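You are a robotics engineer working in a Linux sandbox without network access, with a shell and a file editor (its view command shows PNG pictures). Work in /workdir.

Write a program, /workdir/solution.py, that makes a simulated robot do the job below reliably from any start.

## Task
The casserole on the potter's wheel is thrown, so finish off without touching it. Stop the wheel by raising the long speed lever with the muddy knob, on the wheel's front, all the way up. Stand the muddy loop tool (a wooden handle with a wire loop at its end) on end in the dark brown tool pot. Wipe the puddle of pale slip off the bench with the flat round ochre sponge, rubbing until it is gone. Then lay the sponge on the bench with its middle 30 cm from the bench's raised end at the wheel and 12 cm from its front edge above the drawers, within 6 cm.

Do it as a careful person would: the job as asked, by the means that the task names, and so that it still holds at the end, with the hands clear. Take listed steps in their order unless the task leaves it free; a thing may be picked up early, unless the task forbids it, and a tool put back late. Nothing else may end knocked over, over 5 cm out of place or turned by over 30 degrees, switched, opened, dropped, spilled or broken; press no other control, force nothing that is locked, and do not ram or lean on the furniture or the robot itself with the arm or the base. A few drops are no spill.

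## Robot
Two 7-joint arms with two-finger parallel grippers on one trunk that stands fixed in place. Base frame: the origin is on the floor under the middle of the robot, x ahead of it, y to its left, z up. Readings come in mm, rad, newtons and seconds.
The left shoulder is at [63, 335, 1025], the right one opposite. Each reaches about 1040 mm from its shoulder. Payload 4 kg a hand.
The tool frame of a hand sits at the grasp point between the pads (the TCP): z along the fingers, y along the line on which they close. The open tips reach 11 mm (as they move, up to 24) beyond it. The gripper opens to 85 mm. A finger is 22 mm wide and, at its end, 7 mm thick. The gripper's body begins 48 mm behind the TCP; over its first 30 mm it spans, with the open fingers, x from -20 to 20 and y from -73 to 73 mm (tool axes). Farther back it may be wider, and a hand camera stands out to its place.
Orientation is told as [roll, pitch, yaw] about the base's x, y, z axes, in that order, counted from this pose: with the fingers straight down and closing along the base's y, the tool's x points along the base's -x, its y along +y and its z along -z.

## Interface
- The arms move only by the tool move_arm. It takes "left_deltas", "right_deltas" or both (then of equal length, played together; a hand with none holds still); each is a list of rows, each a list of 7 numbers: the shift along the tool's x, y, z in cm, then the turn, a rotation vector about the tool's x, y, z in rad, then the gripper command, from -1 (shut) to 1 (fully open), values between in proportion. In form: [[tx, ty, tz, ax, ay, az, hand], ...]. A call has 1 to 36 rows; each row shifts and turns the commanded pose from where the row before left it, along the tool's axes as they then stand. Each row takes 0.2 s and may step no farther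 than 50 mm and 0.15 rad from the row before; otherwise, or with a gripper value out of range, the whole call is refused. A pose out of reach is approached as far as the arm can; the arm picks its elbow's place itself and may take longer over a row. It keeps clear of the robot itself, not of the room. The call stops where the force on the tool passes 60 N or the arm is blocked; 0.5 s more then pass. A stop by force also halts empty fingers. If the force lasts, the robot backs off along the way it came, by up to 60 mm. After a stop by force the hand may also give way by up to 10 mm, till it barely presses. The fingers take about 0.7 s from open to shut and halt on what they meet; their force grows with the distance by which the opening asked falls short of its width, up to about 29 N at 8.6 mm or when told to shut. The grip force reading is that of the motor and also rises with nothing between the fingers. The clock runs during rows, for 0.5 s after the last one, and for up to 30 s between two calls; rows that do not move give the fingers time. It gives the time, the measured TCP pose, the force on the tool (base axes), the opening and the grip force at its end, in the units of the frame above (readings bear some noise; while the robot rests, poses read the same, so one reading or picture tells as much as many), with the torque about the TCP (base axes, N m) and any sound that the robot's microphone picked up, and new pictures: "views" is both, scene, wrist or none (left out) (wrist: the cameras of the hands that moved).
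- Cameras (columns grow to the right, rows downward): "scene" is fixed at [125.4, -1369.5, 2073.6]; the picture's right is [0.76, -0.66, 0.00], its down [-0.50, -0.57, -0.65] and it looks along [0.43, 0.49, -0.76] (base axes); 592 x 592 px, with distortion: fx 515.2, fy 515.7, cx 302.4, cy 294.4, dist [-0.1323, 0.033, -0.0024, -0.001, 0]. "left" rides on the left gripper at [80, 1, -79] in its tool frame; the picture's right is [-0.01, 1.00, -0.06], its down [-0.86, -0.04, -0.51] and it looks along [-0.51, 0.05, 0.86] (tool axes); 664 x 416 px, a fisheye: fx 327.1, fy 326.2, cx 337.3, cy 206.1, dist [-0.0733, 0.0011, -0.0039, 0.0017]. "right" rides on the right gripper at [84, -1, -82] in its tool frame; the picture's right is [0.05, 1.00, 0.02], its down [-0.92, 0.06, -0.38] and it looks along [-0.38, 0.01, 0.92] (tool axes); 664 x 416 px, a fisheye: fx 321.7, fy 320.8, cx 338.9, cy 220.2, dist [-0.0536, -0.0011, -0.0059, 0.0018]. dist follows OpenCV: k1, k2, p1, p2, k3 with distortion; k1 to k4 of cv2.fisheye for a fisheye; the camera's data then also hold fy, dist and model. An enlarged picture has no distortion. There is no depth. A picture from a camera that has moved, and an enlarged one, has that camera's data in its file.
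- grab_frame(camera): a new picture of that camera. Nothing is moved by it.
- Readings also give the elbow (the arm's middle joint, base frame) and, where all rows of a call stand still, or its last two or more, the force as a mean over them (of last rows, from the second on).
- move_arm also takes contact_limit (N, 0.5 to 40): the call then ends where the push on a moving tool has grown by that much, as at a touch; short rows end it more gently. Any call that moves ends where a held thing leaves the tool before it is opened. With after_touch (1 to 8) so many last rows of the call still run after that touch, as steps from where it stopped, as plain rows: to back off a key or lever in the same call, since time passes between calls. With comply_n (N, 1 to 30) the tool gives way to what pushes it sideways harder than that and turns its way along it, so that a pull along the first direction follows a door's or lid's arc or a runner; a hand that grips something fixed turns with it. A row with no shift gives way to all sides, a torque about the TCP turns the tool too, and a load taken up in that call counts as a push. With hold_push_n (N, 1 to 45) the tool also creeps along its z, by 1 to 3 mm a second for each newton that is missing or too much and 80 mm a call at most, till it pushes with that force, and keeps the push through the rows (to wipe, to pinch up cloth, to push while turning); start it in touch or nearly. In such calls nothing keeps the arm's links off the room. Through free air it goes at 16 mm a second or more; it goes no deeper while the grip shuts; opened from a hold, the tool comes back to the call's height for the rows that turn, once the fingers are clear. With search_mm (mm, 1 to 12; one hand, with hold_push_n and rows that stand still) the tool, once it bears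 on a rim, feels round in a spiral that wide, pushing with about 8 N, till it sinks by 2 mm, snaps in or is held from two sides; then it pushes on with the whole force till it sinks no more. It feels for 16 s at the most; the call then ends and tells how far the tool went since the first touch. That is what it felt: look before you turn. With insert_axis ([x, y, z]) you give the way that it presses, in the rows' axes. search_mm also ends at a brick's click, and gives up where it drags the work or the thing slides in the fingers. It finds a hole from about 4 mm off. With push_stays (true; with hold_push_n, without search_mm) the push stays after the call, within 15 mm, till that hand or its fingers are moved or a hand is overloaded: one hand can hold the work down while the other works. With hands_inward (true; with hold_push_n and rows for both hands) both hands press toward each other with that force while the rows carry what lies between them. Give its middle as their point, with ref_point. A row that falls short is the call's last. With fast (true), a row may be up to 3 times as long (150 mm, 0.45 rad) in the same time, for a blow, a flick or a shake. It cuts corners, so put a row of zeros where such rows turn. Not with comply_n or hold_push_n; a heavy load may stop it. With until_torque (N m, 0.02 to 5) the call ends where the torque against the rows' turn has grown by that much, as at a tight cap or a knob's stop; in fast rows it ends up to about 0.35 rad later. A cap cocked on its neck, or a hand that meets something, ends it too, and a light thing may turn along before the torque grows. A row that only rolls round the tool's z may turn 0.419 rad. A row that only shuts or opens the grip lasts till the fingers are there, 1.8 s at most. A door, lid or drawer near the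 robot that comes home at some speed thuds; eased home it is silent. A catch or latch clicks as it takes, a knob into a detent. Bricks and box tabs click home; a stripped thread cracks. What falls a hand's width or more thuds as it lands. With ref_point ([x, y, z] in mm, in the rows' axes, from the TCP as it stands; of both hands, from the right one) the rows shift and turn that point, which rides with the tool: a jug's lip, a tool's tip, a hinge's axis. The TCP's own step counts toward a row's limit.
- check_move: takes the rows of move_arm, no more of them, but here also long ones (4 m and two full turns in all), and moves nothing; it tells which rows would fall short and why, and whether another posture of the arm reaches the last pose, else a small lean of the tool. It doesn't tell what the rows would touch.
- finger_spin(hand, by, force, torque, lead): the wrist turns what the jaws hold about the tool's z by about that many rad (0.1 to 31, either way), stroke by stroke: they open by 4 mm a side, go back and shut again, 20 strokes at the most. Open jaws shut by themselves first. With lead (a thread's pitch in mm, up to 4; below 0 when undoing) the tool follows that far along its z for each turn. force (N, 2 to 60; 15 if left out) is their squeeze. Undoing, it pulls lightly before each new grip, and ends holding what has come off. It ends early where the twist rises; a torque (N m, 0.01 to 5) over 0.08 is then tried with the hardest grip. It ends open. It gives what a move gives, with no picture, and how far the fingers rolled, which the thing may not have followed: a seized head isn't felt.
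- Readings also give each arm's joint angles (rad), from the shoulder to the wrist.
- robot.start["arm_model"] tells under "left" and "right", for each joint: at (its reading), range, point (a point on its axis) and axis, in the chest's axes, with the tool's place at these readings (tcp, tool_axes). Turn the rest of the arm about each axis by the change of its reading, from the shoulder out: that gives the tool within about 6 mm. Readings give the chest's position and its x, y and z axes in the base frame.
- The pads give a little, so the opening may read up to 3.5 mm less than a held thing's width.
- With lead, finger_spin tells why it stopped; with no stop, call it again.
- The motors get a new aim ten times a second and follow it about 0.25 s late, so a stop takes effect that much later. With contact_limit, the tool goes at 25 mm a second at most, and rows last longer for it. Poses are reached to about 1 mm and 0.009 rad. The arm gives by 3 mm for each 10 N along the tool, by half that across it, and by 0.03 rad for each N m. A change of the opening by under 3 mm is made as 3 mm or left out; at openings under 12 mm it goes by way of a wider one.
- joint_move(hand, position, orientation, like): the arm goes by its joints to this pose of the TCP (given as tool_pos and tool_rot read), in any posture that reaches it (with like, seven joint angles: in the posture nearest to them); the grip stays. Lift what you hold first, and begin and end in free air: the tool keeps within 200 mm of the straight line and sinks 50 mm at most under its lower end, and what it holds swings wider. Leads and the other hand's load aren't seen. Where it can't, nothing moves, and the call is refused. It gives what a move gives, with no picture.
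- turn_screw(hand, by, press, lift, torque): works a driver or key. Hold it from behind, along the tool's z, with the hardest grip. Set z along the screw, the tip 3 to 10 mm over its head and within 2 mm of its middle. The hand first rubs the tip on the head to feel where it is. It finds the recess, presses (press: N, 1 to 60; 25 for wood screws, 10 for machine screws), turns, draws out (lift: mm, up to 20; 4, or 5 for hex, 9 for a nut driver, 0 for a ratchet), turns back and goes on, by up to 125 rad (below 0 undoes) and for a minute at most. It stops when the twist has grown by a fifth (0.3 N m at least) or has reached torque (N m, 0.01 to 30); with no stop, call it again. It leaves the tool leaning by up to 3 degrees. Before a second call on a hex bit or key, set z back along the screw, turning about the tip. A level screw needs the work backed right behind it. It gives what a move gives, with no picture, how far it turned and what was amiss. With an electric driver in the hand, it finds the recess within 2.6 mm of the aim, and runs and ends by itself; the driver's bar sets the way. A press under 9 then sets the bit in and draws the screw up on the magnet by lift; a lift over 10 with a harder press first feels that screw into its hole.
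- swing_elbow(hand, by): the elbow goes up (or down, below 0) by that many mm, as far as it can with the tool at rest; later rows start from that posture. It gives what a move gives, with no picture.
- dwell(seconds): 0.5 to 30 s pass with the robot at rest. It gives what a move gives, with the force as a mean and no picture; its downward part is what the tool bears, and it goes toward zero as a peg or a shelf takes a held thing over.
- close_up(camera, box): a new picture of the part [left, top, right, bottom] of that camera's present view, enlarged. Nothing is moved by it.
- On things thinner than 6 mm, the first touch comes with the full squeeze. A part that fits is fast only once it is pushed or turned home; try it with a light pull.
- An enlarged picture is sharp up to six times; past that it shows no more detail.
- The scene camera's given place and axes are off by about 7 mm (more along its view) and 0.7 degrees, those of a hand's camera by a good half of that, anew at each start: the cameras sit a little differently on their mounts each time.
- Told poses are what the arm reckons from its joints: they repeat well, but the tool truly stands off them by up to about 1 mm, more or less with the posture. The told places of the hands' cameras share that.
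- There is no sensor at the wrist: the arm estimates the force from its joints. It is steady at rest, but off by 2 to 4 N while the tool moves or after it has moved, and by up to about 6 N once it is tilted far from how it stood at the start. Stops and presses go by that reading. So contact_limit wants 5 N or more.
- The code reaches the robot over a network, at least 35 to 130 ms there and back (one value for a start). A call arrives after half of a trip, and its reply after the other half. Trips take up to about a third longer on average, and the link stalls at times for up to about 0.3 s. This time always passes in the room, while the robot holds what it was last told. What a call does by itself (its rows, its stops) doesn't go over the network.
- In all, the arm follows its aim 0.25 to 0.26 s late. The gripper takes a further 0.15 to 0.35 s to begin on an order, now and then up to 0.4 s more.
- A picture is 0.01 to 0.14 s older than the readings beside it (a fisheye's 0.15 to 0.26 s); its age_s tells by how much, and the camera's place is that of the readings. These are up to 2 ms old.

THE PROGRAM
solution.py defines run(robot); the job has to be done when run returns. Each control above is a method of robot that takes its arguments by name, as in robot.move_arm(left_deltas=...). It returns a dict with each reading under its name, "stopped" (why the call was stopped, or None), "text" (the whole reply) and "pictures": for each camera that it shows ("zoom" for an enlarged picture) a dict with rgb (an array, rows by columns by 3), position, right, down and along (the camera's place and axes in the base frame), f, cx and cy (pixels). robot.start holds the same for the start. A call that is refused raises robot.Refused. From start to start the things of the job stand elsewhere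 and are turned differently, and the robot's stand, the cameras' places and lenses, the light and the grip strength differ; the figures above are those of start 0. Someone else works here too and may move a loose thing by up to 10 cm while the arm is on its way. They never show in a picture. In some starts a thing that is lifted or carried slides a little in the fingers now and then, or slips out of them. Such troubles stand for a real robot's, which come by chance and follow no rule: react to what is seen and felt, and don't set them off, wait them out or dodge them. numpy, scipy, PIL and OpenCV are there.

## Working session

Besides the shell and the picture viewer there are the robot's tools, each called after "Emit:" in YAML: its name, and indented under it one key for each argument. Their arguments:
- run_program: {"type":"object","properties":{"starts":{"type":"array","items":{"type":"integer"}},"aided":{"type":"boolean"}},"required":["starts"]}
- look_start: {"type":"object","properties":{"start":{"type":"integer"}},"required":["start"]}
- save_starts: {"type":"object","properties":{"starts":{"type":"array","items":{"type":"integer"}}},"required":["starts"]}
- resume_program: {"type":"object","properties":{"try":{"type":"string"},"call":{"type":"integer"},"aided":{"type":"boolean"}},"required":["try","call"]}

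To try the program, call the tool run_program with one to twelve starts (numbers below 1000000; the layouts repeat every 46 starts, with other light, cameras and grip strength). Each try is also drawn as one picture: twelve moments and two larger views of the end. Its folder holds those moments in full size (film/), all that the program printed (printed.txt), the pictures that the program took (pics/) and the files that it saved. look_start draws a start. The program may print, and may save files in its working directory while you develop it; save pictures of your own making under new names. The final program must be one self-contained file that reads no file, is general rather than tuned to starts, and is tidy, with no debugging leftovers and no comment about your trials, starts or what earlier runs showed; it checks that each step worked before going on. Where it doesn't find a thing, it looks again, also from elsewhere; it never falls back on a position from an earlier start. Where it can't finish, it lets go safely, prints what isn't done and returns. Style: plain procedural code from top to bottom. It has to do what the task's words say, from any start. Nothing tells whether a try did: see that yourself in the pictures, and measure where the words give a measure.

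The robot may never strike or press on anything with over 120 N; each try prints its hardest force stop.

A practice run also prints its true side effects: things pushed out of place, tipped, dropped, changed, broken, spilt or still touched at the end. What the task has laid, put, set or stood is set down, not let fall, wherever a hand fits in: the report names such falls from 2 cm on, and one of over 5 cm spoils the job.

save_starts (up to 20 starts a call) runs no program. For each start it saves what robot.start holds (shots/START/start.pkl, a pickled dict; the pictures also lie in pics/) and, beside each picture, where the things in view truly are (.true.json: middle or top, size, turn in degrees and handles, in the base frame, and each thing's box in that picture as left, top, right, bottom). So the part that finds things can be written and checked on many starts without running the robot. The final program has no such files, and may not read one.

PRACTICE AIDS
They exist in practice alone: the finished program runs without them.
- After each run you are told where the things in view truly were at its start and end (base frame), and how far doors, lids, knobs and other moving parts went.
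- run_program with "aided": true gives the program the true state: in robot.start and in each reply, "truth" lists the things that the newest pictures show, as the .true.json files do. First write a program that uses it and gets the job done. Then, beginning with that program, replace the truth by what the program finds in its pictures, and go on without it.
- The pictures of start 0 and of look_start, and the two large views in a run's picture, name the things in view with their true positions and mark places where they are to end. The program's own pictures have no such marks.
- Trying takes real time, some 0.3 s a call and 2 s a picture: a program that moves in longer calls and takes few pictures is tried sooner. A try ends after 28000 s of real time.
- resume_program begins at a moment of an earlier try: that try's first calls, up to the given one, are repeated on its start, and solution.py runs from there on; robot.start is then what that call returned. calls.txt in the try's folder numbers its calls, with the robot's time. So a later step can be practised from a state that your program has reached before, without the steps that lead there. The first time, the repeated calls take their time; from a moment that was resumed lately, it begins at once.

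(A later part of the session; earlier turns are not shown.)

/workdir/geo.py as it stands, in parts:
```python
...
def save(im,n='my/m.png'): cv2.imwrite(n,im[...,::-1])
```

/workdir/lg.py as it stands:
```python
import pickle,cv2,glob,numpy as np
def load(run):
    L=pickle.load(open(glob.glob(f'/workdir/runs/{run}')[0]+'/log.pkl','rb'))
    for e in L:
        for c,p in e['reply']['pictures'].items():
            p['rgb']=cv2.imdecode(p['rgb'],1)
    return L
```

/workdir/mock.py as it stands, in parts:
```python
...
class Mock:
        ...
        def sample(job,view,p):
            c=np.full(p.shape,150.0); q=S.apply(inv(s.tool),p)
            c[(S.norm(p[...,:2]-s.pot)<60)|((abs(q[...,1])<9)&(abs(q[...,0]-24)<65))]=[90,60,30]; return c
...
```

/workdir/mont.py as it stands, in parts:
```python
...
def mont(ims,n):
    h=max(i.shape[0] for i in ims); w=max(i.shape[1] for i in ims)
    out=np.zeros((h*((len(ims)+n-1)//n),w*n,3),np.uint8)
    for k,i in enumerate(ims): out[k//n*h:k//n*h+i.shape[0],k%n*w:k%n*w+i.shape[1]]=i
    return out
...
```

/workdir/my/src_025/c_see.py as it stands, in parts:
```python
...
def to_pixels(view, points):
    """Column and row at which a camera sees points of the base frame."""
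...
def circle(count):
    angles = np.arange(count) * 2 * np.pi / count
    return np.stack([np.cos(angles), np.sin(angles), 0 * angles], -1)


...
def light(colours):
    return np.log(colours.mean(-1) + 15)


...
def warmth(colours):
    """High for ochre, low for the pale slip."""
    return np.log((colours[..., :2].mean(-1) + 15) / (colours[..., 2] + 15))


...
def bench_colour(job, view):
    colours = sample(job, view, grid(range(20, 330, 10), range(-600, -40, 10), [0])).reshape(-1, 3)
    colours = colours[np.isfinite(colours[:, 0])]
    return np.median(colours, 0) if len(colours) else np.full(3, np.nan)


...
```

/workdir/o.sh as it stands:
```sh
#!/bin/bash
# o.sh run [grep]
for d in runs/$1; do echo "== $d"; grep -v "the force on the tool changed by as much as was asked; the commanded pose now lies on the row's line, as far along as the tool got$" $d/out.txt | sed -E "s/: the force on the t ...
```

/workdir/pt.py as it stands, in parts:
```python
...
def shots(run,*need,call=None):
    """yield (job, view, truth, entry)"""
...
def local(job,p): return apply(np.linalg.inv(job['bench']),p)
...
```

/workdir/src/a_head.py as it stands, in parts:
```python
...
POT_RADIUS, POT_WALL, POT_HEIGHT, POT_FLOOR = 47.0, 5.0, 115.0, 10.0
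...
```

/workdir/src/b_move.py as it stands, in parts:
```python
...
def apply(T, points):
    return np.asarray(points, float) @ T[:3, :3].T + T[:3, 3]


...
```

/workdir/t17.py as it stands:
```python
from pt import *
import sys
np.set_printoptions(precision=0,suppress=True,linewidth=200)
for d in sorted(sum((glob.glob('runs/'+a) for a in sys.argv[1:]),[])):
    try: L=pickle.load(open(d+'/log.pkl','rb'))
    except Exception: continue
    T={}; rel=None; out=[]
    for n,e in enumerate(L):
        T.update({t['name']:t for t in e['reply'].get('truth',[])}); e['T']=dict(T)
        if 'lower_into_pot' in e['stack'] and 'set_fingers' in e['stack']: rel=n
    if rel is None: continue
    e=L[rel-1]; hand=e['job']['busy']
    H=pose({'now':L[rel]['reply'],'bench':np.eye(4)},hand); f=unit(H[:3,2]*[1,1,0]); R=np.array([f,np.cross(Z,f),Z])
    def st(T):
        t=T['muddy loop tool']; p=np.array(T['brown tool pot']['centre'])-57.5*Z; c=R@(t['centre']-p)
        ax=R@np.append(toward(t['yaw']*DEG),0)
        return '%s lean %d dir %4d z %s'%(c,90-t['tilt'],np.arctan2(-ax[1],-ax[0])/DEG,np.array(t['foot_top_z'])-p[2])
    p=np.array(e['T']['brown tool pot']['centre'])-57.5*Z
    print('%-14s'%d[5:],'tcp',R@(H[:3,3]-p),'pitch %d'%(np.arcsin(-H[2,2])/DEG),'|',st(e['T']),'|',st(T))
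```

Emit:
run_program:
  starts: [58,193,55,92,59,143,72,1,6,107,69,104]
  aided: true

```text
start 58: the program ran to its end; ended at 329 s after 168 calls; force stops 0; side effects: none; picture: runs/026_start58/film.png
truly, at the start (base frame, mm): wheel speed lever middle [541.0, 134.0, 542.0], turned to 20.0 degrees (shut 0.0, open 30.0); muddy loop tool middle [311.0, -401.0, 722.0], turned -10.0 degrees; brown tool pot middle [513.0, -439.0, 772.0], turned -90.0 degrees; muddy round sponge middle [596.0, -137.0, 726.0]; pottery bench top [584.0, -735.0, 715.0], turned -93.0 degrees; wet clay dab middle [568.0, -65.0, 727.0]
truly, at the end (base frame, mm): wheel speed lever middle [541.0, 128.0, 556.0], turned to 0.0 degrees (shut 0.0, open 30.0); muddy loop tool middle [521.0, -453.0, 784.0], turned 121.0 degrees; brown tool pot middle [513.0, -439.0, 772.0], turned -90.0 degrees; muddy round sponge middle [377.0, -343.0, 726.0]; pottery bench top [584.0, -735.0, 715.0], turned -93.0 degrees
truly, parts that move: wheel speed lever turns from 0 (shut) to 30 (open) degrees: 20 at the start, -0 to 20 on the way, 0 at the end; wheel head turns from 0 (shut) to 360 (open) degrees: 23513.3 at the start, 23513.3 to 31449.1 on the way, 31449.1 at the end; wheel power switch turns from 0 (shut) to 24 (open) degrees: 24 at the start, 24 to 24 on the way, 24 at the end; wheel reverse switch turns from 0 (shut) to 24 (open) degrees: -0 at the start, -0 to -0 on the way, -0 at the end; calliper leg turns from 0 (shut) to 70 (open) degrees: 0 at the start, 0 to 0 on the way, 0 at the end; top bench drawer slides from 0 (shut) to 360 (open) mm: 0 at the start, 0 to 0 on the way, 0 at the end; banding wheel top turns from 0 (shut) to 360 (open) degrees: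 -0 at the start, -0 to -0 on the way, -0 at the end; middle bench drawer slides from 0 (shut) to 360 (open) mm: 0 at the start, 0 to 0 on the way, 0 at the end
The attempt failed: the loop tool had to be laid down for a better grip
Done.

start 193: the program ran to its end; ended at 266 s after 122 calls; force stops 0; side effects: none; picture: runs/026_start193/film.png
truly, at the start (base frame, mm): wheel speed lever middle [455.0, 45.0, 546.0], turned to 20.0 degrees (shut 0.0, open 30.0); muddy loop tool middle [387.0, -506.0, 726.0], turned -142.0 degrees; brown tool pot middle [524.0, -534.0, 776.0], turned 6.0 degrees; muddy round sponge middle [557.0, -212.0, 730.0]; pottery bench top [650.0, -803.0, 718.0], turned -83.0 degrees; wet clay dab middle [516.0, -146.0, 731.0]; wet clay casserole middle [659.0, 135.0, 766.0]; square wooden rib middle [694.0, -148.0, 721.0], turned -83.0 degrees; middle-sized clay ball middle [628.0, -432.0, 749.0]; wet clay scrap middle [730.0, -166.0, 723.0]; small clay lump middle [677.0, -241.0, 732.0]; dry clay scrap middle [722.0, -199.0, 725.0], turned 16.0 degrees; muddy throwing bat middle [659.0, 135.0, 686.0], turned -91.0 degrees; dry clay crumb middle [522.0, 44.0, 646.0], turned -63.0 degrees; pointed wooden rib middle [624.0, -268.0, 721.0], turned -83.0 degrees; wet clay scrap middle [746.0, -192.0, 728.0]
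truly, at the end (base frame, mm): wheel speed lever middle [456.0, 39.0, 560.0], turned to 0.0 degrees (shut 0.0, open 30.0); muddy loop tool middle [521.0, -515.0, 789.0], turned -73.0 degrees; brown tool pot middle [524.0, -534.0, 776.0], turned 6.0 degrees; muddy round sponge middle [379.0, -446.0, 730.0]; pottery bench top [650.0, -803.0, 718.0], turned -83.0 degrees
truly, parts that move: wheel speed lever turns from 0 (shut) to 30 (open) degrees: 20 at the start, -0 to 20 on the way, 0 at the end; wheel head turns from 0 (shut) to 360 (open) degrees: 36019.4 at the start, 36019.4 to 44535.6 on the way, 44535.6 at the end; wheel power switch turns from 0 (shut) to 24 (open) degrees: 24 at the start, 24 to 24 on the way, 24 at the end; calliper leg turns from 0 (shut) to 70 (open) degrees: 0 at the start, 0 to 0 on the way, 0 at the end; top bench drawer slides from 0 (shut) to 360 (open) mm: 0 at the start, 0 to 0 on the way, 0 at the end; middle bench drawer slides from 0 (shut) to 360 (open) mm: 0 at the start, 0 to 0 on the way, 0 at the end; banding wheel top turns from 0 (shut) to 360 (open) degrees: -0 at the start, -0 to -0 on the way, -0 at the end
Done.

start 55: the program ran to its end; ended at 255 s after 121 calls; force stops 0; side effects: none; picture: runs/026_start55/film.png
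truly, at the start (base frame, mm): wheel speed lever middle [455.0, 45.0, 545.0], turned to 20.0 degrees (shut 0.0, open 30.0); muddy loop tool middle [387.0, -506.0, 725.0], turned -142.0 degrees; brown tool pot middle [524.0, -534.0, 776.0], turned 6.0 degrees; muddy round sponge middle [557.0, -212.0, 730.0]; pottery bench top [650.0, -803.0, 718.0], turned -83.0 degrees; wet clay casserole middle [659.0, 135.0, 766.0]; wet clay dab middle [516.0, -146.0, 731.0]; middle-sized clay ball middle [628.0, -432.0, 749.0]; muddy throwing bat middle [659.0, 135.0, 686.0], turned -113.0 degrees; square wooden rib middle [694.0, -148.0, 721.0], turned -83.0 degrees; wheel head middle [659.0, 135.0, 673.0], turned to 8250.0 degrees (shut 0.0, open 360.0)
truly, at the end (base frame, mm): wheel speed lever middle [456.0, 39.0, 559.0], turned to 0.0 degrees (shut 0.0, open 30.0); muddy loop tool middle [524.0, -511.0, 789.0], turned -67.0 degrees; brown tool pot middle [524.0, -534.0, 776.0], turned 6.0 degrees; muddy round sponge middle [377.0, -446.0, 729.0]; pottery bench top [650.0, -803.0, 718.0], turned -83.0 degrees
truly, parts that move: wheel speed lever turns from 0 (shut) to 30 (open) degrees: 20 at the start, 0 to 20 on the way, 0 at the end; wheel head turns from 0 (shut) to 360 (open) degrees: 8250 at the start, 8250 to 43610.5 on the way, 43610.5 at the end; wheel power switch turns from 0 (shut) to 24 (open) degrees: 24 at the start, 24 to 24 on the way, 24 at the end; calliper leg turns from 0 (shut) to 70 (open) degrees: 0 at the start, 0 to 0 on the way, 0 at the end; top bench drawer slides from 0 (shut) to 360 (open) mm: 0 at the start, 0 to 0 on the way, 0 at the end; middle bench drawer slides from 0 (shut) to 360 (open) mm: 0 at the start, 0 to 0 on the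 way, 0 at the end; banding wheel top turns from 0 (shut) to 360 (open) degrees: -0 at the start, -0 to -0 on the way, -0 at the end
Done.

start 92: the program ran to its end; ended at 248 s after 120 calls; force stops 0; side effects: none; picture: runs/026_start92/film.png
truly, at the start (base frame, mm): wheel speed lever middle [824.0, -347.0, 550.0], turned to 20.0 degrees (shut 0.0, open 30.0); muddy loop tool middle [320.0, -616.0, 730.0], turned -163.0 degrees; brown tool pot middle [397.0, -725.0, 780.0], turned -150.0 degrees; muddy round sponge middle [694.0, -590.0, 734.0]; pottery bench top [300.0, -1041.0, 723.0], turned -133.0 degrees
truly, at the end (base frame, mm): wheel speed lever middle [821.0, -351.0, 564.0], turned to 0.0 degrees (shut 0.0, open 30.0); muddy loop tool middle [407.0, -708.0, 792.0], turned -115.0 degrees; brown tool pot middle [397.0, -725.0, 780.0], turned -150.0 degrees; muddy round sponge middle [392.0, -603.0, 734.0]; pottery bench top [300.0, -1041.0, 723.0], turned -133.0 degrees
truly, parts that move: wheel speed lever turns from 0 (shut) to 30 (open) degrees: 20 at the start, -0 to 20 on the way, 0 at the end; wheel head turns from 0 (shut) to 360 (open) degrees: 33270.2 at the start, 33270.2 to 41310.1 on the way, 41310.1 at the end; wheel power switch turns from 0 (shut) to 24 (open) degrees: 24 at the start, 24 to 24 on the way, 24 at the end; wheel reverse switch turns from 0 (shut) to 24 (open) degrees: -0 at the start, -0 to -0 on the way, -0 at the end; calliper leg turns from 0 (shut) to 70 (open) degrees: 0 at the start, 0 to 0 on the way, 0 at the end; top bench drawer slides from 0 (shut) to 360 (open) mm: 0 at the start, 0 to 0 on the way, 0 at the end; banding wheel top turns from 0 (shut) to 360 (open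) degrees: -0 at the start, -0 to -0 on the way, -0 at the end; middle bench drawer slides from 0 (shut) to 360 (open) mm: 0 at the start, 0 to 0 on the way, 0 at the end
Done.

start 59: the program ran to its end; ended at 268 s after 127 calls; force stops 0; side effects: none; picture: runs/026_start59/film.png
truly, at the start (base frame, mm): wheel speed lever middle [535.0, 156.0, 535.0], turned to 20.0 degrees (shut 0.0, open 30.0); muddy loop tool middle [753.0, -318.0, 715.0], turned 2.0 degrees; brown tool pot middle [948.0, -280.0, 765.0], turned -114.0 degrees; muddy round sponge middle [773.0, 17.0, 719.0]; pottery bench top [1211.0, -391.0, 708.0], turned -45.0 degrees
truly, at the end (base frame, mm): wheel speed lever middle [539.0, 152.0, 549.0], turned to 0.0 degrees (shut 0.0, open 30.0); muddy loop tool middle [961.0, -269.0, 777.0], turned -140.0 degrees; brown tool pot middle [948.0, -280.0, 765.0], turned -114.0 degrees; muddy round sponge middle [784.0, -282.0, 719.0]; pottery bench top [1211.0, -391.0, 708.0], turned -45.0 degrees
truly, parts that move: wheel speed lever turns from 0 (shut) to 30 (open) degrees: 20 at the start, -0 to 20 on the way, 0 at the end; wheel head turns from 0 (shut) to 360 (open) degrees: 29145.6 at the start, 29145.6 to 37431.5 on the way, 37431.5 at the end; wheel power switch turns from 0 (shut) to 24 (open) degrees: 24 at the start, 24 to 24 on the way, 24 at the end; wheel reverse switch turns from 0 (shut) to 24 (open) degrees: -0 at the start, -0 to -0 on the way, -0 at the end; top bench drawer slides from 0 (shut) to 360 (open) mm: 0 at the start, 0 to 0 on the way, 0 at the end; calliper leg turns from 0 (shut) to 70 (open) degrees: 0 at the start, 0 to 0 on the way, 0 at the end; middle bench drawer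 slides from 0 (shut) to 360 (open) mm: 0 at the start, 0 to 0 on the way, 0 at the end; banding wheel top turns from 0 (shut) to 360 (open) degrees: -0 at the start, -0 to -0 on the way, -0 at the end
Done.

start 143: the program ran to its end; ended at 246 s after 118 calls; force stops 0; side effects: none; picture: runs/026_start143/film.png
truly, at the start (base frame, mm): wheel speed lever middle [588.0, 208.0, 535.0], turned to 20.0 degrees (shut 0.0, open 30.0); muddy loop tool middle [436.0, -212.0, 715.0], turned 94.0 degrees; brown tool pot middle [527.0, -353.0, 766.0], turned -87.0 degrees; muddy round sponge middle [637.0, -63.0, 720.0]; pottery bench top [610.0, -661.0, 708.0], turned -95.0 degrees; middle-sized clay ball middle [662.0, -294.0, 739.0]; pointed wooden rib middle [692.0, -132.0, 711.0], turned -95.0 degrees; wet clay dab middle [610.0, 9.0, 721.0]; plaster block middle [758.0, -197.0, 725.0], turned -92.0 degrees; small clay lump middle [749.0, -116.0, 722.0]; small clay ball middle [778.0, -329.0, 736.0]; wet clay casserole middle [805.0, 256.0, 756.0]
truly, at the end (base frame, mm): wheel speed lever middle [588.0, 203.0, 549.0], turned to 0.0 degrees (shut 0.0, open 30.0); muddy loop tool middle [527.0, -373.0, 778.0], turned 98.0 degrees; brown tool pot middle [527.0, -353.0, 766.0], turned -87.0 degrees; muddy round sponge middle [413.0, -262.0, 719.0]; pottery bench top [610.0, -661.0, 708.0], turned -95.0 degrees
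truly, parts that move: wheel speed lever turns from 0 (shut) to 30 (open) degrees: 20 at the start, -0 to 20 on the way, 0 at the end; wheel head turns from 0 (shut) to 360 (open) degrees: 22963 at the start, 22963 to 31315.5 on the way, 31315.5 at the end; wheel power switch turns from 0 (shut) to 24 (open) degrees: 24 at the start, 24 to 24 on the way, 24 at the end; wheel reverse switch turns from 0 (shut) to 24 (open) degrees: -0 at the start, -0 to -0 on the way, -0 at the end; calliper leg turns from 0 (shut) to 70 (open) degrees: 0 at the start, 0 to 0 on the way, 0 at the end; top bench drawer slides from 0 (shut) to 360 (open) mm: 0 at the start, 0 to 0 on the way, 0 at the end; middle bench drawer slides from 0 (shut) to 360 (open) mm: 0 at the start, 0 to 0 on the way, 0 at the end; banding wheel top turns from 0 (shut) to 360 (open) degrees: -0 at the start, -0 to -0 on the way, -0 at the end
Done.

start 72: the program ran to its end; ended at 250 s after 126 calls; force stops 0; side effects: none; picture: runs/026_start72/film.png
truly, at the start (base frame, mm): wheel speed lever middle [561.0, 158.0, 542.0], turned to 20.0 degrees (shut 0.0, open 30.0); muddy loop tool middle [383.0, -318.0, 722.0], turned -30.0 degrees; brown tool pot middle [568.0, -348.0, 772.0], turned 113.0 degrees; muddy round sponge middle [640.0, -106.0, 726.0]; pottery bench top [681.0, -703.0, 715.0], turned -88.0 degrees; wet clay dab middle [605.0, -37.0, 728.0]
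truly, at the end (base frame, mm): wheel speed lever middle [561.0, 153.0, 556.0], turned to 0.0 degrees (shut 0.0, open 30.0); muddy loop tool middle [573.0, -362.0, 784.0], turned 109.0 degrees; brown tool pot middle [568.0, -348.0, 772.0], turned 113.0 degrees; muddy round sponge middle [441.0, -329.0, 726.0]; pottery bench top [681.0, -703.0, 715.0], turned -88.0 degrees
truly, parts that move: wheel speed lever turns from 0 (shut) to 30 (open) degrees: 20 at the start, -0 to 20 on the way, 0 at the end; wheel head turns from 0 (shut) to 360 (open) degrees: 23044.8 at the start, 23044.8 to 30928.6 on the way, 30928.6 at the end; wheel power switch turns from 0 (shut) to 24 (open) degrees: 24 at the start, 24 to 24 on the way, 24 at the end; wheel reverse switch turns from 0 (shut) to 24 (open) degrees: -0 at the start, -0 to -0 on the way, -0 at the end; calliper leg turns from 0 (shut) to 70 (open) degrees: 0 at the start, 0 to 0 on the way, 0 at the end; top bench drawer slides from 0 (shut) to 360 (open) mm: 0 at the start, 0 to 0 on the way, 0 at the end; banding wheel top turns from 0 (shut) to 360 (open) degrees: -0 at the start, -0 to -0 on the way, -0 at the end; middle bench drawer slides from 0 (shut) to 360 (open) mm: 0 at the start, 0 to 0 on the way, 0 at the end
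Done.

start 1: the program ran to its end; ended at 261 s after 118 calls; force stops 0; side effects: none; picture: runs/026_start1/film.png
truly, at the start (base frame, mm): wheel speed lever middle [519.0, 156.0, 533.0], turned to 20.0 degrees (shut 0.0, open 30.0); muddy loop tool middle [362.0, -283.0, 713.0], turned 14.0 degrees; brown tool pot middle [436.0, -464.0, 763.0], turned 16.0 degrees; muddy round sponge middle [585.0, -112.0, 717.0]; pottery bench top [595.0, -710.0, 706.0], turned -91.0 degrees; middle-sized clay ball middle [625.0, -340.0, 737.0]; pointed wooden rib middle [644.0, -177.0, 709.0], turned -91.0 degrees; plaster block middle [714.0, -238.0, 723.0], turned -80.0 degrees; wet clay dab middle [553.0, -41.0, 719.0]
truly, at the end (base frame, mm): wheel speed lever middle [519.0, 151.0, 547.0], turned to 0.0 degrees (shut 0.0, open 30.0); muddy loop tool middle [430.0, -446.0, 775.0], turned -71.0 degrees; brown tool pot middle [436.0, -464.0, 763.0], turned 16.0 degrees; muddy round sponge middle [372.0, -324.0, 717.0]; pottery bench top [595.0, -710.0, 706.0], turned -91.0 degrees
truly, parts that move: wheel speed lever turns from 0 (shut) to 30 (open) degrees: 20 at the start, -0 to 20 on the way, 0 at the end; wheel head turns from 0 (shut) to 360 (open) degrees: 24404.8 at the start, 24404.8 to 33459.7 on the way, 33459.7 at the end; wheel power switch turns from 0 (shut) to 24 (open) degrees: 24 at the start, 24 to 24 on the way, 24 at the end; wheel reverse switch turns from 0 (shut) to 24 (open) degrees: -0 at the start, -0 to -0 on the way, -0 at the end; calliper leg turns from 0 (shut) to 70 (open) degrees: 0 at the start, 0 to 0 on the way, 0 at the end; top bench drawer slides from 0 (shut) to 360 (open) mm: 0 at the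 start, 0 to 0 on the way, 0 at the end; middle bench drawer slides from 0 (shut) to 360 (open) mm: 0 at the start, 0 to 0 on the way, 0 at the end; banding wheel top turns from 0 (shut) to 360 (open) degrees: -0 at the start, -0 to -0 on the way, -0 at the end
Done.

start 6: the program ran to its end; ended at 331 s after 171 calls; force stops 0; side effects: none; picture: runs/026_start6/film.png
truly, at the start (base frame, mm): wheel speed lever middle [514.0, 228.0, 549.0], turned to 20.0 degrees (shut 0.0, open 30.0); muddy loop tool middle [350.0, -255.0, 730.0], turned -50.0 degrees; brown tool pot middle [537.0, -312.0, 780.0], turned 81.0 degrees; muddy round sponge middle [608.0, -32.0, 734.0]; pottery bench top [683.0, -625.0, 722.0], turned -85.0 degrees; wet clay dab middle [569.0, 35.0, 735.0]; middle-sized clay ball middle [673.0, -254.0, 753.0]; pointed wooden rib middle [674.0, -90.0, 725.0], turned -85.0 degrees; small clay lump middle [727.0, -65.0, 736.0]; plaster block middle [743.0, -145.0, 739.0], turned -75.0 degrees
truly, at the end (base frame, mm): wheel speed lever middle [514.0, 222.0, 563.0], turned to 0.0 degrees (shut 0.0, open 30.0); muddy loop tool middle [529.0, -295.0, 792.0], turned -63.0 degrees; brown tool pot middle [537.0, -312.0, 780.0], turned 81.0 degrees; muddy round sponge middle [418.0, -263.0, 734.0]; pottery bench top [683.0, -625.0, 722.0], turned -85.0 degrees
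truly, parts that move: wheel speed lever turns from 0 (shut) to 30 (open) degrees: 20 at the start, -0 to 20 on the way, 0 at the end; wheel head turns from 0 (shut) to 360 (open) degrees: 22539.4 at the start, 22539.4 to 30864.7 on the way, 30864.7 at the end; wheel power switch turns from 0 (shut) to 24 (open) degrees: 24 at the start, 24 to 24 on the way, 24 at the end; wheel reverse switch turns from 0 (shut) to 24 (open) degrees: -0 at the start, -0 to -0 on the way, -0 at the end; calliper leg turns from 0 (shut) to 70 (open) degrees: 0 at the start, 0 to 0 on the way, 0 at the end; top bench drawer slides from 0 (shut) to 360 (open) mm: 0 at the start, 0 to 0 on the way, 0 at the end; middle bench drawer slides from 0 (shut) to 360 (open) mm: 0 at the start, 0 to 0 on the way, 0 at the end; banding wheel top turns from 0 (shut) to 360 (open) degrees: -0 at the start, -0 to -0 on the way, -0 at the end
The attempt failed: the loop tool has moved
The attempt failed: the sponge is not at its place
Done.

start 107: the program ran to its end; ended at 631 s after 322 calls; force stops 0; side effects: none; picture: runs/026_start107/film.png
truly, at the start (base frame, mm): wheel speed lever middle [721.0, 3.0, 551.0], turned to 20.0 degrees (shut 0.0, open 30.0); muddy loop tool middle [523.0, -547.0, 732.0], turned -125.0 degrees; brown tool pot middle [699.0, -609.0, 782.0], turned -83.0 degrees; muddy round sponge middle [800.0, -261.0, 736.0]; pottery bench top [842.0, -859.0, 724.0], turned -88.0 degrees
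truly, at the end (base frame, mm): wheel speed lever middle [721.0, -3.0, 565.0], turned to 0.0 degrees (shut 0.0, open 30.0); muddy loop tool middle [716.0, -614.0, 794.0], turned 171.0 degrees; brown tool pot middle [699.0, -609.0, 782.0], turned -83.0 degrees; muddy round sponge middle [596.0, -484.0, 736.0]; pottery bench top [842.0, -859.0, 724.0], turned -88.0 degrees
truly, parts that move: wheel speed lever turns from 0 (shut) to 30 (open) degrees: 20 at the start, -0 to 20 on the way, 0 at the end; wheel head turns from 0 (shut) to 360 (open) degrees: 30074.7 at the start, 30074.7 to 38906.7 on the way, 38906.7 at the end; wheel power switch turns from 0 (shut) to 24 (open) degrees: 24 at the start, 24 to 24 on the way, 24 at the end; wheel reverse switch turns from 0 (shut) to 24 (open) degrees: -0 at the start, -0 to -0 on the way, -0 at the end; calliper leg turns from 0 (shut) to 70 (open) degrees: 0 at the start, 0 to 0 on the way, 0 at the end; top bench drawer slides from 0 (shut) to 360 (open) mm: 0 at the start, 0 to 0 on the way, 0 at the end; banding wheel top turns from 0 (shut) to 360 (open) degrees: -0 at the start, -0 to -0 on the way, -0 at the end; middle bench drawer slides from 0 (shut) to 360 (open) mm: 0 at the start, 0 to 0 on the way, 0 at the end
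The attempt failed: the pot has moved
The attempt failed: the pot has moved
The attempt failed: the pot has moved
The attempt failed: the pot has moved
The attempt failed: the loop tool has moved
Done.

start 69: the program ran to its end; ended at 238 s after 118 calls; force stops 0; side effects: none; picture: runs/026_start69/film.png
truly, at the start (base frame, mm): wheel speed lever middle [793.0, 48.0, 546.0], turned to 20.0 degrees (shut 0.0, open 30.0); muddy loop tool middle [619.0, -433.0, 726.0], turned -132.0 degrees; brown tool pot middle [767.0, -542.0, 776.0], turned -49.0 degrees; muddy round sponge middle [874.0, -216.0, 730.0]; pottery bench top [917.0, -813.0, 719.0], turned -88.0 degrees
truly, at the end (base frame, mm): wheel speed lever middle [794.0, 42.0, 560.0], turned to 0.0 degrees (shut 0.0, open 30.0); muddy loop tool middle [786.0, -539.0, 788.0], turned -169.0 degrees; brown tool pot middle [767.0, -542.0, 776.0], turned -49.0 degrees; muddy round sponge middle [668.0, -433.0, 730.0]; pottery bench top [917.0, -813.0, 719.0], turned -88.0 degrees
truly, parts that move: wheel speed lever turns from 0 (shut) to 30 (open) degrees: 20 at the start, -0 to 20 on the way, 0 at the end; wheel head turns from 0 (shut) to 360 (open) degrees: 26641.7 at the start, 26641.7 to 34898.5 on the way, 34898.5 at the end; wheel power switch turns from 0 (shut) to 24 (open) degrees: 24 at the start, 24 to 24 on the way, 24 at the end; wheel reverse switch turns from 0 (shut) to 24 (open) degrees: -0 at the start, -0 to -0 on the way, -0 at the end; calliper leg turns from 0 (shut) to 70 (open) degrees: 0 at the start, 0 to 0 on the way, 0 at the end; top bench drawer slides from 0 (shut) to 360 (open) mm: 0 at the start, 0 to 0 on the way, 0 at the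 end; banding wheel top turns from 0 (shut) to 360 (open) degrees: -0 at the start, -0 to -0 on the way, -0 at the end; middle bench drawer slides from 0 (shut) to 360 (open) mm: 0 at the start, 0 to 0 on the way, 0 at the end
Done.

start 104: the program ran to its end; ended at 306 s after 159 calls; force stops 0; side effects: none; picture: runs/026_start104/film.png
truly, at the start (base frame, mm): wheel speed lever middle [541.0, 134.0, 540.0], turned to 20.0 degrees (shut 0.0, open 30.0); muddy loop tool middle [311.0, -401.0, 721.0], turned -10.0 degrees; brown tool pot middle [513.0, -439.0, 771.0], turned -90.0 degrees; muddy round sponge middle [596.0, -137.0, 725.0]; pottery bench top [584.0, -735.0, 713.0], turned -93.0 degrees; middle-sized clay ball middle [628.0, -366.0, 744.0]
truly, at the end (base frame, mm): wheel speed lever middle [541.0, 128.0, 554.0], turned to 0.0 degrees (shut 0.0, open 30.0); muddy loop tool middle [523.0, -455.0, 783.0], turned 125.0 degrees; brown tool pot middle [513.0, -439.0, 771.0], turned -90.0 degrees; muddy round sponge middle [376.0, -346.0, 725.0]; pottery bench top [584.0, -735.0, 713.0], turned -93.0 degrees
truly, parts that move: wheel speed lever turns from 0 (shut) to 30 (open) degrees: 20 at the start, -0 to 20 on the way, 0 at the end; wheel head turns from 0 (shut) to 360 (open) degrees: 23736.2 at the start, 23736.2 to 31837.8 on the way, 31837.8 at the end; wheel power switch turns from 0 (shut) to 24 (open) degrees: 24 at the start, 24 to 24 on the way, 24 at the end; wheel reverse switch turns from 0 (shut) to 24 (open) degrees: -0 at the start, -0 to -0 on the way, -0 at the end; calliper leg turns from 0 (shut) to 70 (open) degrees: 0 at the start, 0 to 0 on the way, 0 at the end; banding wheel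 top turns from 0 (shut) to 360 (open) degrees: -0 at the start, -0 to -0 on the way, -0 at the end; top bench drawer slides from 0 (shut) to 360 (open) mm: 0 at the start, 0 to 0 on the way, 0 at the end; middle bench drawer slides from 0 (shut) to 360 (open) mm: 0 at the start, 0 to 0 on the way, 0 at the end
The attempt failed: the loop tool had to be laid down for a better grip
Done.
```

```bash
cd /workdir && cat my/mockall.out; python t17.py '026*'; ./o.sh '026*107' 'pot|attempt|tool|stays' 130 | grep -v approach | head -70; ./o.sh '026*t6' . 150 | tail -32
```

```text
46 DONE loop 5.5
1 DONE loop 4.9
5 DONE loop 6.9
55 DONE lever 5.2
58 DONE 1x the loop tool had to be laid down for a better grip; loop 7.8
109 DONE loop 4.2
31 DONE 1x no arm reaches the puddle; puddle 11.5
clean: 51 of 58
026_start1     tcp [  2.   1. 134.] pitch 6 | [ 8.  0. 84.] lean 13 dir    1 z [ 18. 150.] | [18.  6. 70.] lean 14 dir   20 z [  4. 136.]
026_start104   tcp [ -1.  -0. 125.] pitch 24 | [11. -1. 74.] lean 8 dir    0 z [  8. 140.] | [19.  2. 70.] lean 15 dir    7 z [  4. 136.]
026_start107   tcp [ -0.   1. 127.] pitch 33 | [ 9. -3. 74.] lean 9 dir   -1 z [  8. 140.] | [17.  3. 70.] lean 13 dir   18 z [  2. 136.]
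026_start143   tcp [  0.  -0. 125.] pitch 25 | [11. -1. 74.] lean 8 dir    3 z [  8. 140.] | [20.  2. 70.] lean 14 dir   12 z [  4. 136.]
026_start193   tcp [ -2.  -0. 126.] pitch 41 | [11. -0. 72.] lean 6 dir    1 z [  6. 140.] | [18.  6. 70.] lean 13 dir   25 z [  4. 138.]
026_start55    tcp [  2.  -0. 125.] pitch 40 | [16.  0. 74.] lean 4 dir    1 z [  8. 140.] | [21.  9. 70.] lean 8 dir   46 z [  4. 138.]
026_start58    tcp [  2.   1. 124.] pitch 21 | [ 8.  0. 72.] lean 13 dir    1 z [  6. 138.] | [16.  1. 70.] lean 19 dir    4 z [  4. 134.]
026_start59    tcp [ -4.  -1. 126.] pitch 32 | [ 7. -1. 74.] lean 9 dir    0 z [  6. 140.] | [15.  7. 70.] lean 16 dir   24 z [  2. 136.]
026_start6     tcp [  2.  -0. 126.] pitch 41 | [11. -1. 72.] lean 9 dir   -1 z [  6. 138.] | [19.  2. 70.] lean 16 dir    7 z [  4. 136.]
026_start69    tcp [  0.   2. 125.] pitch 32 | [11.  2. 72.] lean 8 dir    9 z [  6. 138.] | [18.  7. 70.] lean 15 dir   24 z [  4. 136.]
026_start72    tcp [  2.  -1. 125.] pitch 22 | [ 7. -1. 74.] lean 13 dir    1 z [  8. 140.] | [14.  4. 70.] lean 18 dir   16 z [  4. 134.]
026_start92    tcp [  1.  -2. 125.] pitch 32 | [11. -2. 72.] lean 8 dir   -5 z [  6. 138.] | [19.  4. 70.] lean 11 dir   17 z [  2. 136.]
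== runs/026_start107
 seek the pot [215.7 -428.7 115. ] right [213.7 -428. 115. ] [52 58]
pot [213.7 -428. ] False ERR [0.1 2.2]
 scene pot [191.5 -438.3] [51 56]
 seek the loop tool [130 -280 0] right [56.3 -339.2 0. ] 211 61
 seek the loop tool [56.3 -339.2 0. ] right [55.1 -339.3 0. ] 218 66
tool [55.1 -339.3 4.1] ERR [1.1 0.7 -1.5] -1.6
 scene pot [191.8 -438.3] [53 58]
tool grip right 22 lean 24 cant 0 skew 0
 stays [-67 81 79 69 73 58] ERR [1.1 0.7 -1.5] -1.6
 stays [-65 81 79 42 36 53] ERR [1.1 0.7 -1.5] -1.6
 stays [-67 25 21 20 18 17] ERR [1.1 0.7 -1.5] -1.6
in pot [0. 120. 30.] 201 0.5 HELD [1. 5.1 -1.2] tilt 81
 scene pot [191.9 -438.3] [52 60]
 scene pot [241. -180.] [32 39]
The attempt failed: the pot has moved
 seek the pot [215.7 -428.7 115. ] right [213.7 -428. 115. ] [51 58]
 ochre in pot 0
pot [213.7 -428. ] False ERR [0. 2.2]
 scene pot [191.5 -438.3] [50 56]
 seek the loop tool [130 -280 0] right [53.4 -337.6 0. ] 211 55
 seek the loop tool [53.4 -337.6 0. ] right [51.4 -338.3 0. ] 219 58
tool [51.4 -338.3 4.1] ERR [0.1 1.7 -1.5] -1.5
 scene pot [191.9 -438.3] [52 57]
tool grip right 22 lean 24 cant 0 skew 0
 stays [-62 82 80 70 67 53] ERR [0.1 1.7 -1.5] -1.5
 stays [-66 80 80 36 57 30] ERR [0.1 1.7 -1.5] -1.5
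 stays [-63 25 21 19 18 18] ERR [0.1 1.7 -1.5] -1.5
in pot [0. 120. 30.] 210 0.5 HELD [1.2 4.4 -0.6] tilt 82
 scene pot [191.9 -438.3] [50 61]
 scene pot [242. -180.] [35 40]
The attempt failed: the pot has moved
 seek the pot [215.7 -428.7 115. ] right [213.7 -428.3 115. ] [51 59]
 ochre in pot 0
pot [213.7 -428.3] False ERR [0. 1.9]
 scene pot [191.9 -438.3] [46 56]
 seek the loop tool [130 -280 0] right [51.5 -337.8 0. ] 204 52
 seek the loop tool [51.5 -337.8 0. ] right [49.7 -338.4 0. ] 218 54
tool [49.7 -338.4 4.1] ERR [-1.3 1.1 -1.5] -0.7
 scene pot [191.8 -438.3] [52 58]
tool grip right 22 lean 24 cant 0 skew 0
 stays [-66 82 80 62 65 58] ERR [-1.3 1.1 -1.5] -0.7
 stays [-67 81 78 19 49 29] ERR [-1.3 1.1 -1.5] -0.7
 stays [-67 27 22 18 16 17] ERR [-1.3 1.1 -1.5] -0.7
in pot [0. 120. 30.] 210 0.5 HELD [-0.8 3.1 -0.8] tilt 82
 scene pot [191.9 -438.3] [52 61]
 scene pot [241.6 -184.7] [36 41]
The attempt failed: the pot has moved
 seek the pot [215.7 -428.7 115. ] right [213.7 -429. 115. ] [51 56]
 ochre in pot 0
pot [213.7 -429. ] False ERR [0. 1.2]
 scene pot [191.9 -438.3] [47 56]
 seek the loop tool [130 -280 0] left [48.5 -331.9 0. ] 205 42
 seek the loop tool [48.5 -331.9 0. ] left [46.3 -334.2 0. ] 212 53
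tool [46.3 -334.2 4.1] ERR [0.2 5.4 -1.5] 2.4
 scene pot [191.8 -438.3] [50 57]
tool grip right 22 lean 24 cant 0 skew 0
 stays [-64 81 78 64 52 65] ERR [0.2 5.4 -1.5] 2.4
 stays [-63 83 78 27 36 30] ERR [0.2 5.4 -1.5] 2.4
 stays [-66 7 10 -2 12 0] ERR [0.2 5.4 -1.5] 2.4
in pot [0. 120. 30.] 210 0.5 HELD [1.3 3.1 -0.6] tilt 81
 scene pot [191.9 -438.3] [50 62]
 scene pot [241.6 -184.7] [35 40]
The attempt failed: the pot has moved
 seek the pot [215.7 -428.7 115. ] right [214.1 -429. 115. ] [52 57]
 ochre in pot 0
pot [214.1 -429. ] False ERR [0.4 1.2]
 scene pot [191.8 -438.3] [52 57]
 seek the loop tool [130 -280 0] left [42.9 -328.2 0. ] 214 36
 seek the loop tool [42.9 -328.2 0. ] left [35.4 -324.4 0. ] 112 38
pot [233.6 -355. ] True ERR [0.6 1.6]
 approach the puddle right 0.2
 seek the puddle [228.7 -167.7 0. ] right [230.6 -169.1 0. ] [51 60]
 approach the sponge right 0.1
 seek the sponge [330.3 -82.7 0. ] right [330.5 -83.3 0. ] [36 41]
 approach the sponge right 0.5
sponge grip right [10. 12.] 0.0 [329.5 -84.3] [28 36] ERR [1. 1.]
 held? 48.7 4.1
 approach the puddle right 0.5
rub -20.0 0.0 12 SPG [21.3 0. 10.9] tilt None f 4.1
 rubbed [-0.3, -0.4, 0.8] SPG [21.8 -1.3 9.8] tilt None f 4.8
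 held? 48.7 4.1
 approach the wiped place right 2.9
 slip left 0 unseen 0 []
 approach a place on the bench right 0.2
 approach the sponge right 0.8
laid None [8 21] ERR [-1.9 -1.9]
The attempt failed: the sponge is not at its place
 approach the sponge right 0.2
 seek the sponge [327.2 -80.7 0. ] right None [0 0]
 approach the sponge right 0.8
 seek the sponge [130 -280 0] right [122.5 -299. 0. ] [17 26]
 approach the sponge right 0.5
sponge grip right [-80. 12.] 0.0 [120.8 -298.7] [26 32] ERR [0.5 -0.9]
 held? 51.2 3.7
 approach a place on the bench right 0.1
 approach the sponge right 0.8
laid [119.8 -298.3] [17 26] ERR [0.9 -3.1]
 approach the wiped place right 0.2
 slip left 0 unseen 0 []
Done.
cpu 49.7 calls 172 sim 331.4
```

```bash
cd /workdir && cat > t18.py <<'E'
from pt import *
ims=[]
for s in (1,6,107,58,59,69):
    for job,view,tr,e in shots(f'026_start{s}','lower_into_pot',call='grab_frame'):
        im=view['rgb'].copy()
        for p in to_pixels(view,apply(job['bench'],[*job['pot'],POT_HEIGHT]+36*circle(60))): cv2.circle(im,tuple(p.astype(int)),1,(0,255,0))
        ims.append(cv2.resize(im,None,fx=.6,fy=.6))
save(mont(ims,4),'my/a.png')
E
python t18.py; grep -h "^laid\|seek the sponge" runs/02[56]*/out.txt runs/01[78]*/out.txt | grep -o "\[ *[0-9]* *[0-9]*\]\( ERR\|$\)" | tr -d '\n' | sed 's/ ERR//g'
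```

```text
[68 70][61 67][66 67][61 66][63 66][60 64][63 66][59 65][49 56][43 47][64 66][61 63][56 60][51 56][66 68][60 64][68 69][66 69][28 37][26 34][56 59][49 56][49 53][44 52][73 75][69 72][65 68][62 66][62 67][61 65][62 65][62 65][65 67][66 68][57 60][52 57][36 41][ 8 21][0 0][17 26][17 26][54 57][44 50][56 58][53 57][65 67][65 68][54 58][51 56][41 46][29 37][59 63][64 66][75 77][74 77][35 41][31 38][66 67][62 66][66 68][65 68][60 64][58 62][52 55][46 50][66 69][61 66][60 64][57 61][68 69][64 68][49 53][47 51][64 67][62 66][59 62][58 61][60 64][55 59][61 64][53 58][44 48][51 55][40 46][27 36][53 56][43 49][67 69][63 65]
```

View /workdir/my/a.png

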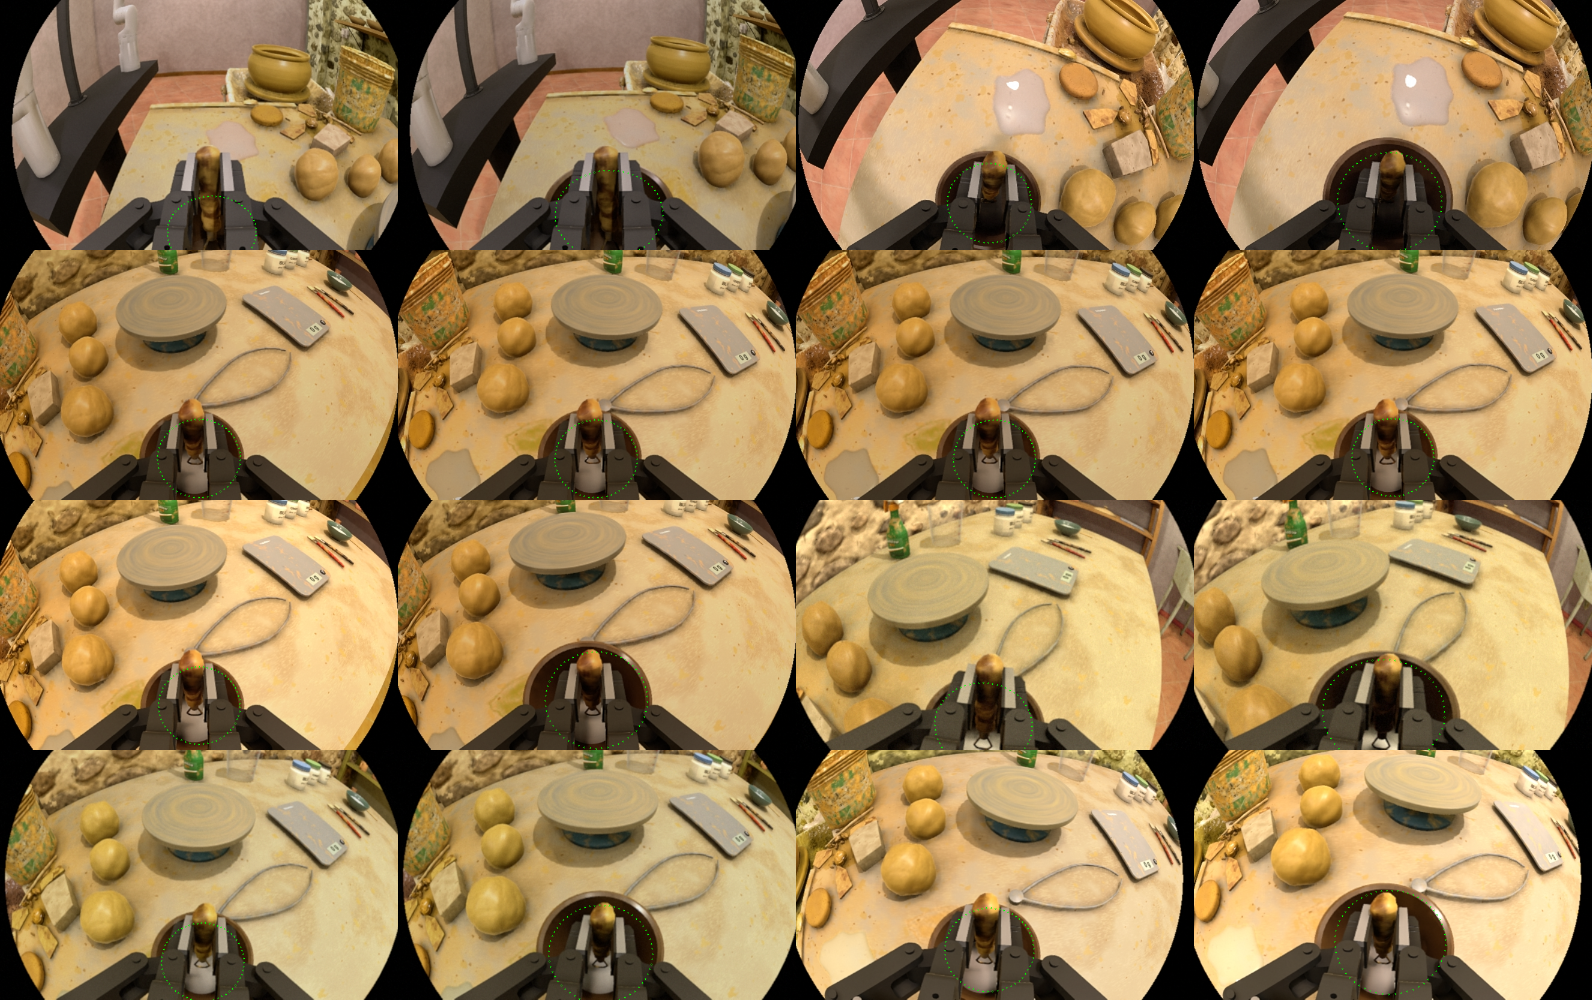

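```bash
cd /workdir && cat > t18.py <<'E'
from pt import *
ims=[]
for job,view,tr,e in shots('026_start6','wipe_and_lay','look_at','!slip_left',call='grab_frame'):
    c=view['rgb'].astype(float); m=warmth(c)+.3*light(c); b=bench_colour(job,view)
    p=local(job,tr['muddy round sponge']['centre']); s=np.nanmedian(sample(job,view,p+12*Z+25*circle(20)),0)
    print(e['n'],b,s,warmth(b),warmth(s),light(b),light(s))
    ims.append(cv2.resize(view['rgb'],None,fx=.75,fy=.75))
ims=ims[1:3]+ims[-1:]
k=0
for job,view,tr,e in shots('026_start107','pot_stays'):
    k+=1
    if k in (2,3,4):
        im=view['rgb'].copy()
        for p in to_pixels(view,apply(job['bench'],[241,-180,POT_HEIGHT]+42*circle(60))): cv2.circle(im,tuple(p.astype(int)),1,(0,255,0))
        ims.append(cv2.resize(im,(498,312)))
save(mont(ims,3),'my/a.png')
for d in sorted(glob.glob('runs/026*')):
    for job,view,tr,e in list(shots(d[5:],'lower_into_pot',call='grab_frame'))[-1:]:
        l=light(sample(job,view,[*job['pot'],POT_HEIGHT]+39*circle(120)))-light(bench_colour(job,view)); l=l[np.isfinite(l)]
        print(d,len(l),np.percentile(l,[10,50,75,90]) if len(l) else '')
E
python t18.py
```

```text
109 [193.9 162.4 120.1] [192.4 132.8  67.8] 0.35731512 0.7631578 5.157877 4.983611
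112 [217.6 181.3 131.3] [228.6 158.2  81.7] 0.38288635 0.767341 5.2561603 5.1427345
141 [223.  182.7 130.3] [180.4 121.9  62.3] 0.40509868 0.7648507 5.2660956 4.9168158
145 [205.  170.2 121.1] [170.4 114.5  56.9] 0.3975004 0.78378946 5.1954603 4.859348
148 [232.9 191.9 138.5] [187.4 126.8  64.5] 0.39274657 0.77255833 5.3121133 4.9504113
165 [214.4 176.5 127.1] [174.2 117.9  59.3] 0.39256352 0.7736963 5.234591 4.8837657
runs/026_start1 17 [-1.8 -1.6 -0.9 -0.9]
runs/026_start104 59 [-1.9 -1.8 -1.7 -0.6]
runs/026_start107 63 [-1.7 -1.4 -0.5 -0.3]
runs/026_start143 62 [-1.9 -1.7 -1.5 -1.3]
runs/026_start193 65 [-1.8 -1.6 -1.5 -1.3]
runs/026_start55 59 [-1.8 -1.6 -1.5 -1.4]
runs/026_start58 61 [-1.9 -1.4 -1.  -0.6]
runs/026_start59 63 [-1.8 -1.6 -1.5 -1.3]
runs/026_start6 61 [-1.8 -1.6 -1.5 -1.5]
runs/026_start69 66 [-1.6 -0.6 -0.4 -0.3]
runs/026_start72 58 [-2.  -1.7 -1.  -0.6]
runs/026_start92 58 [-1.9 -1.6 -1.5 -1.2]
```

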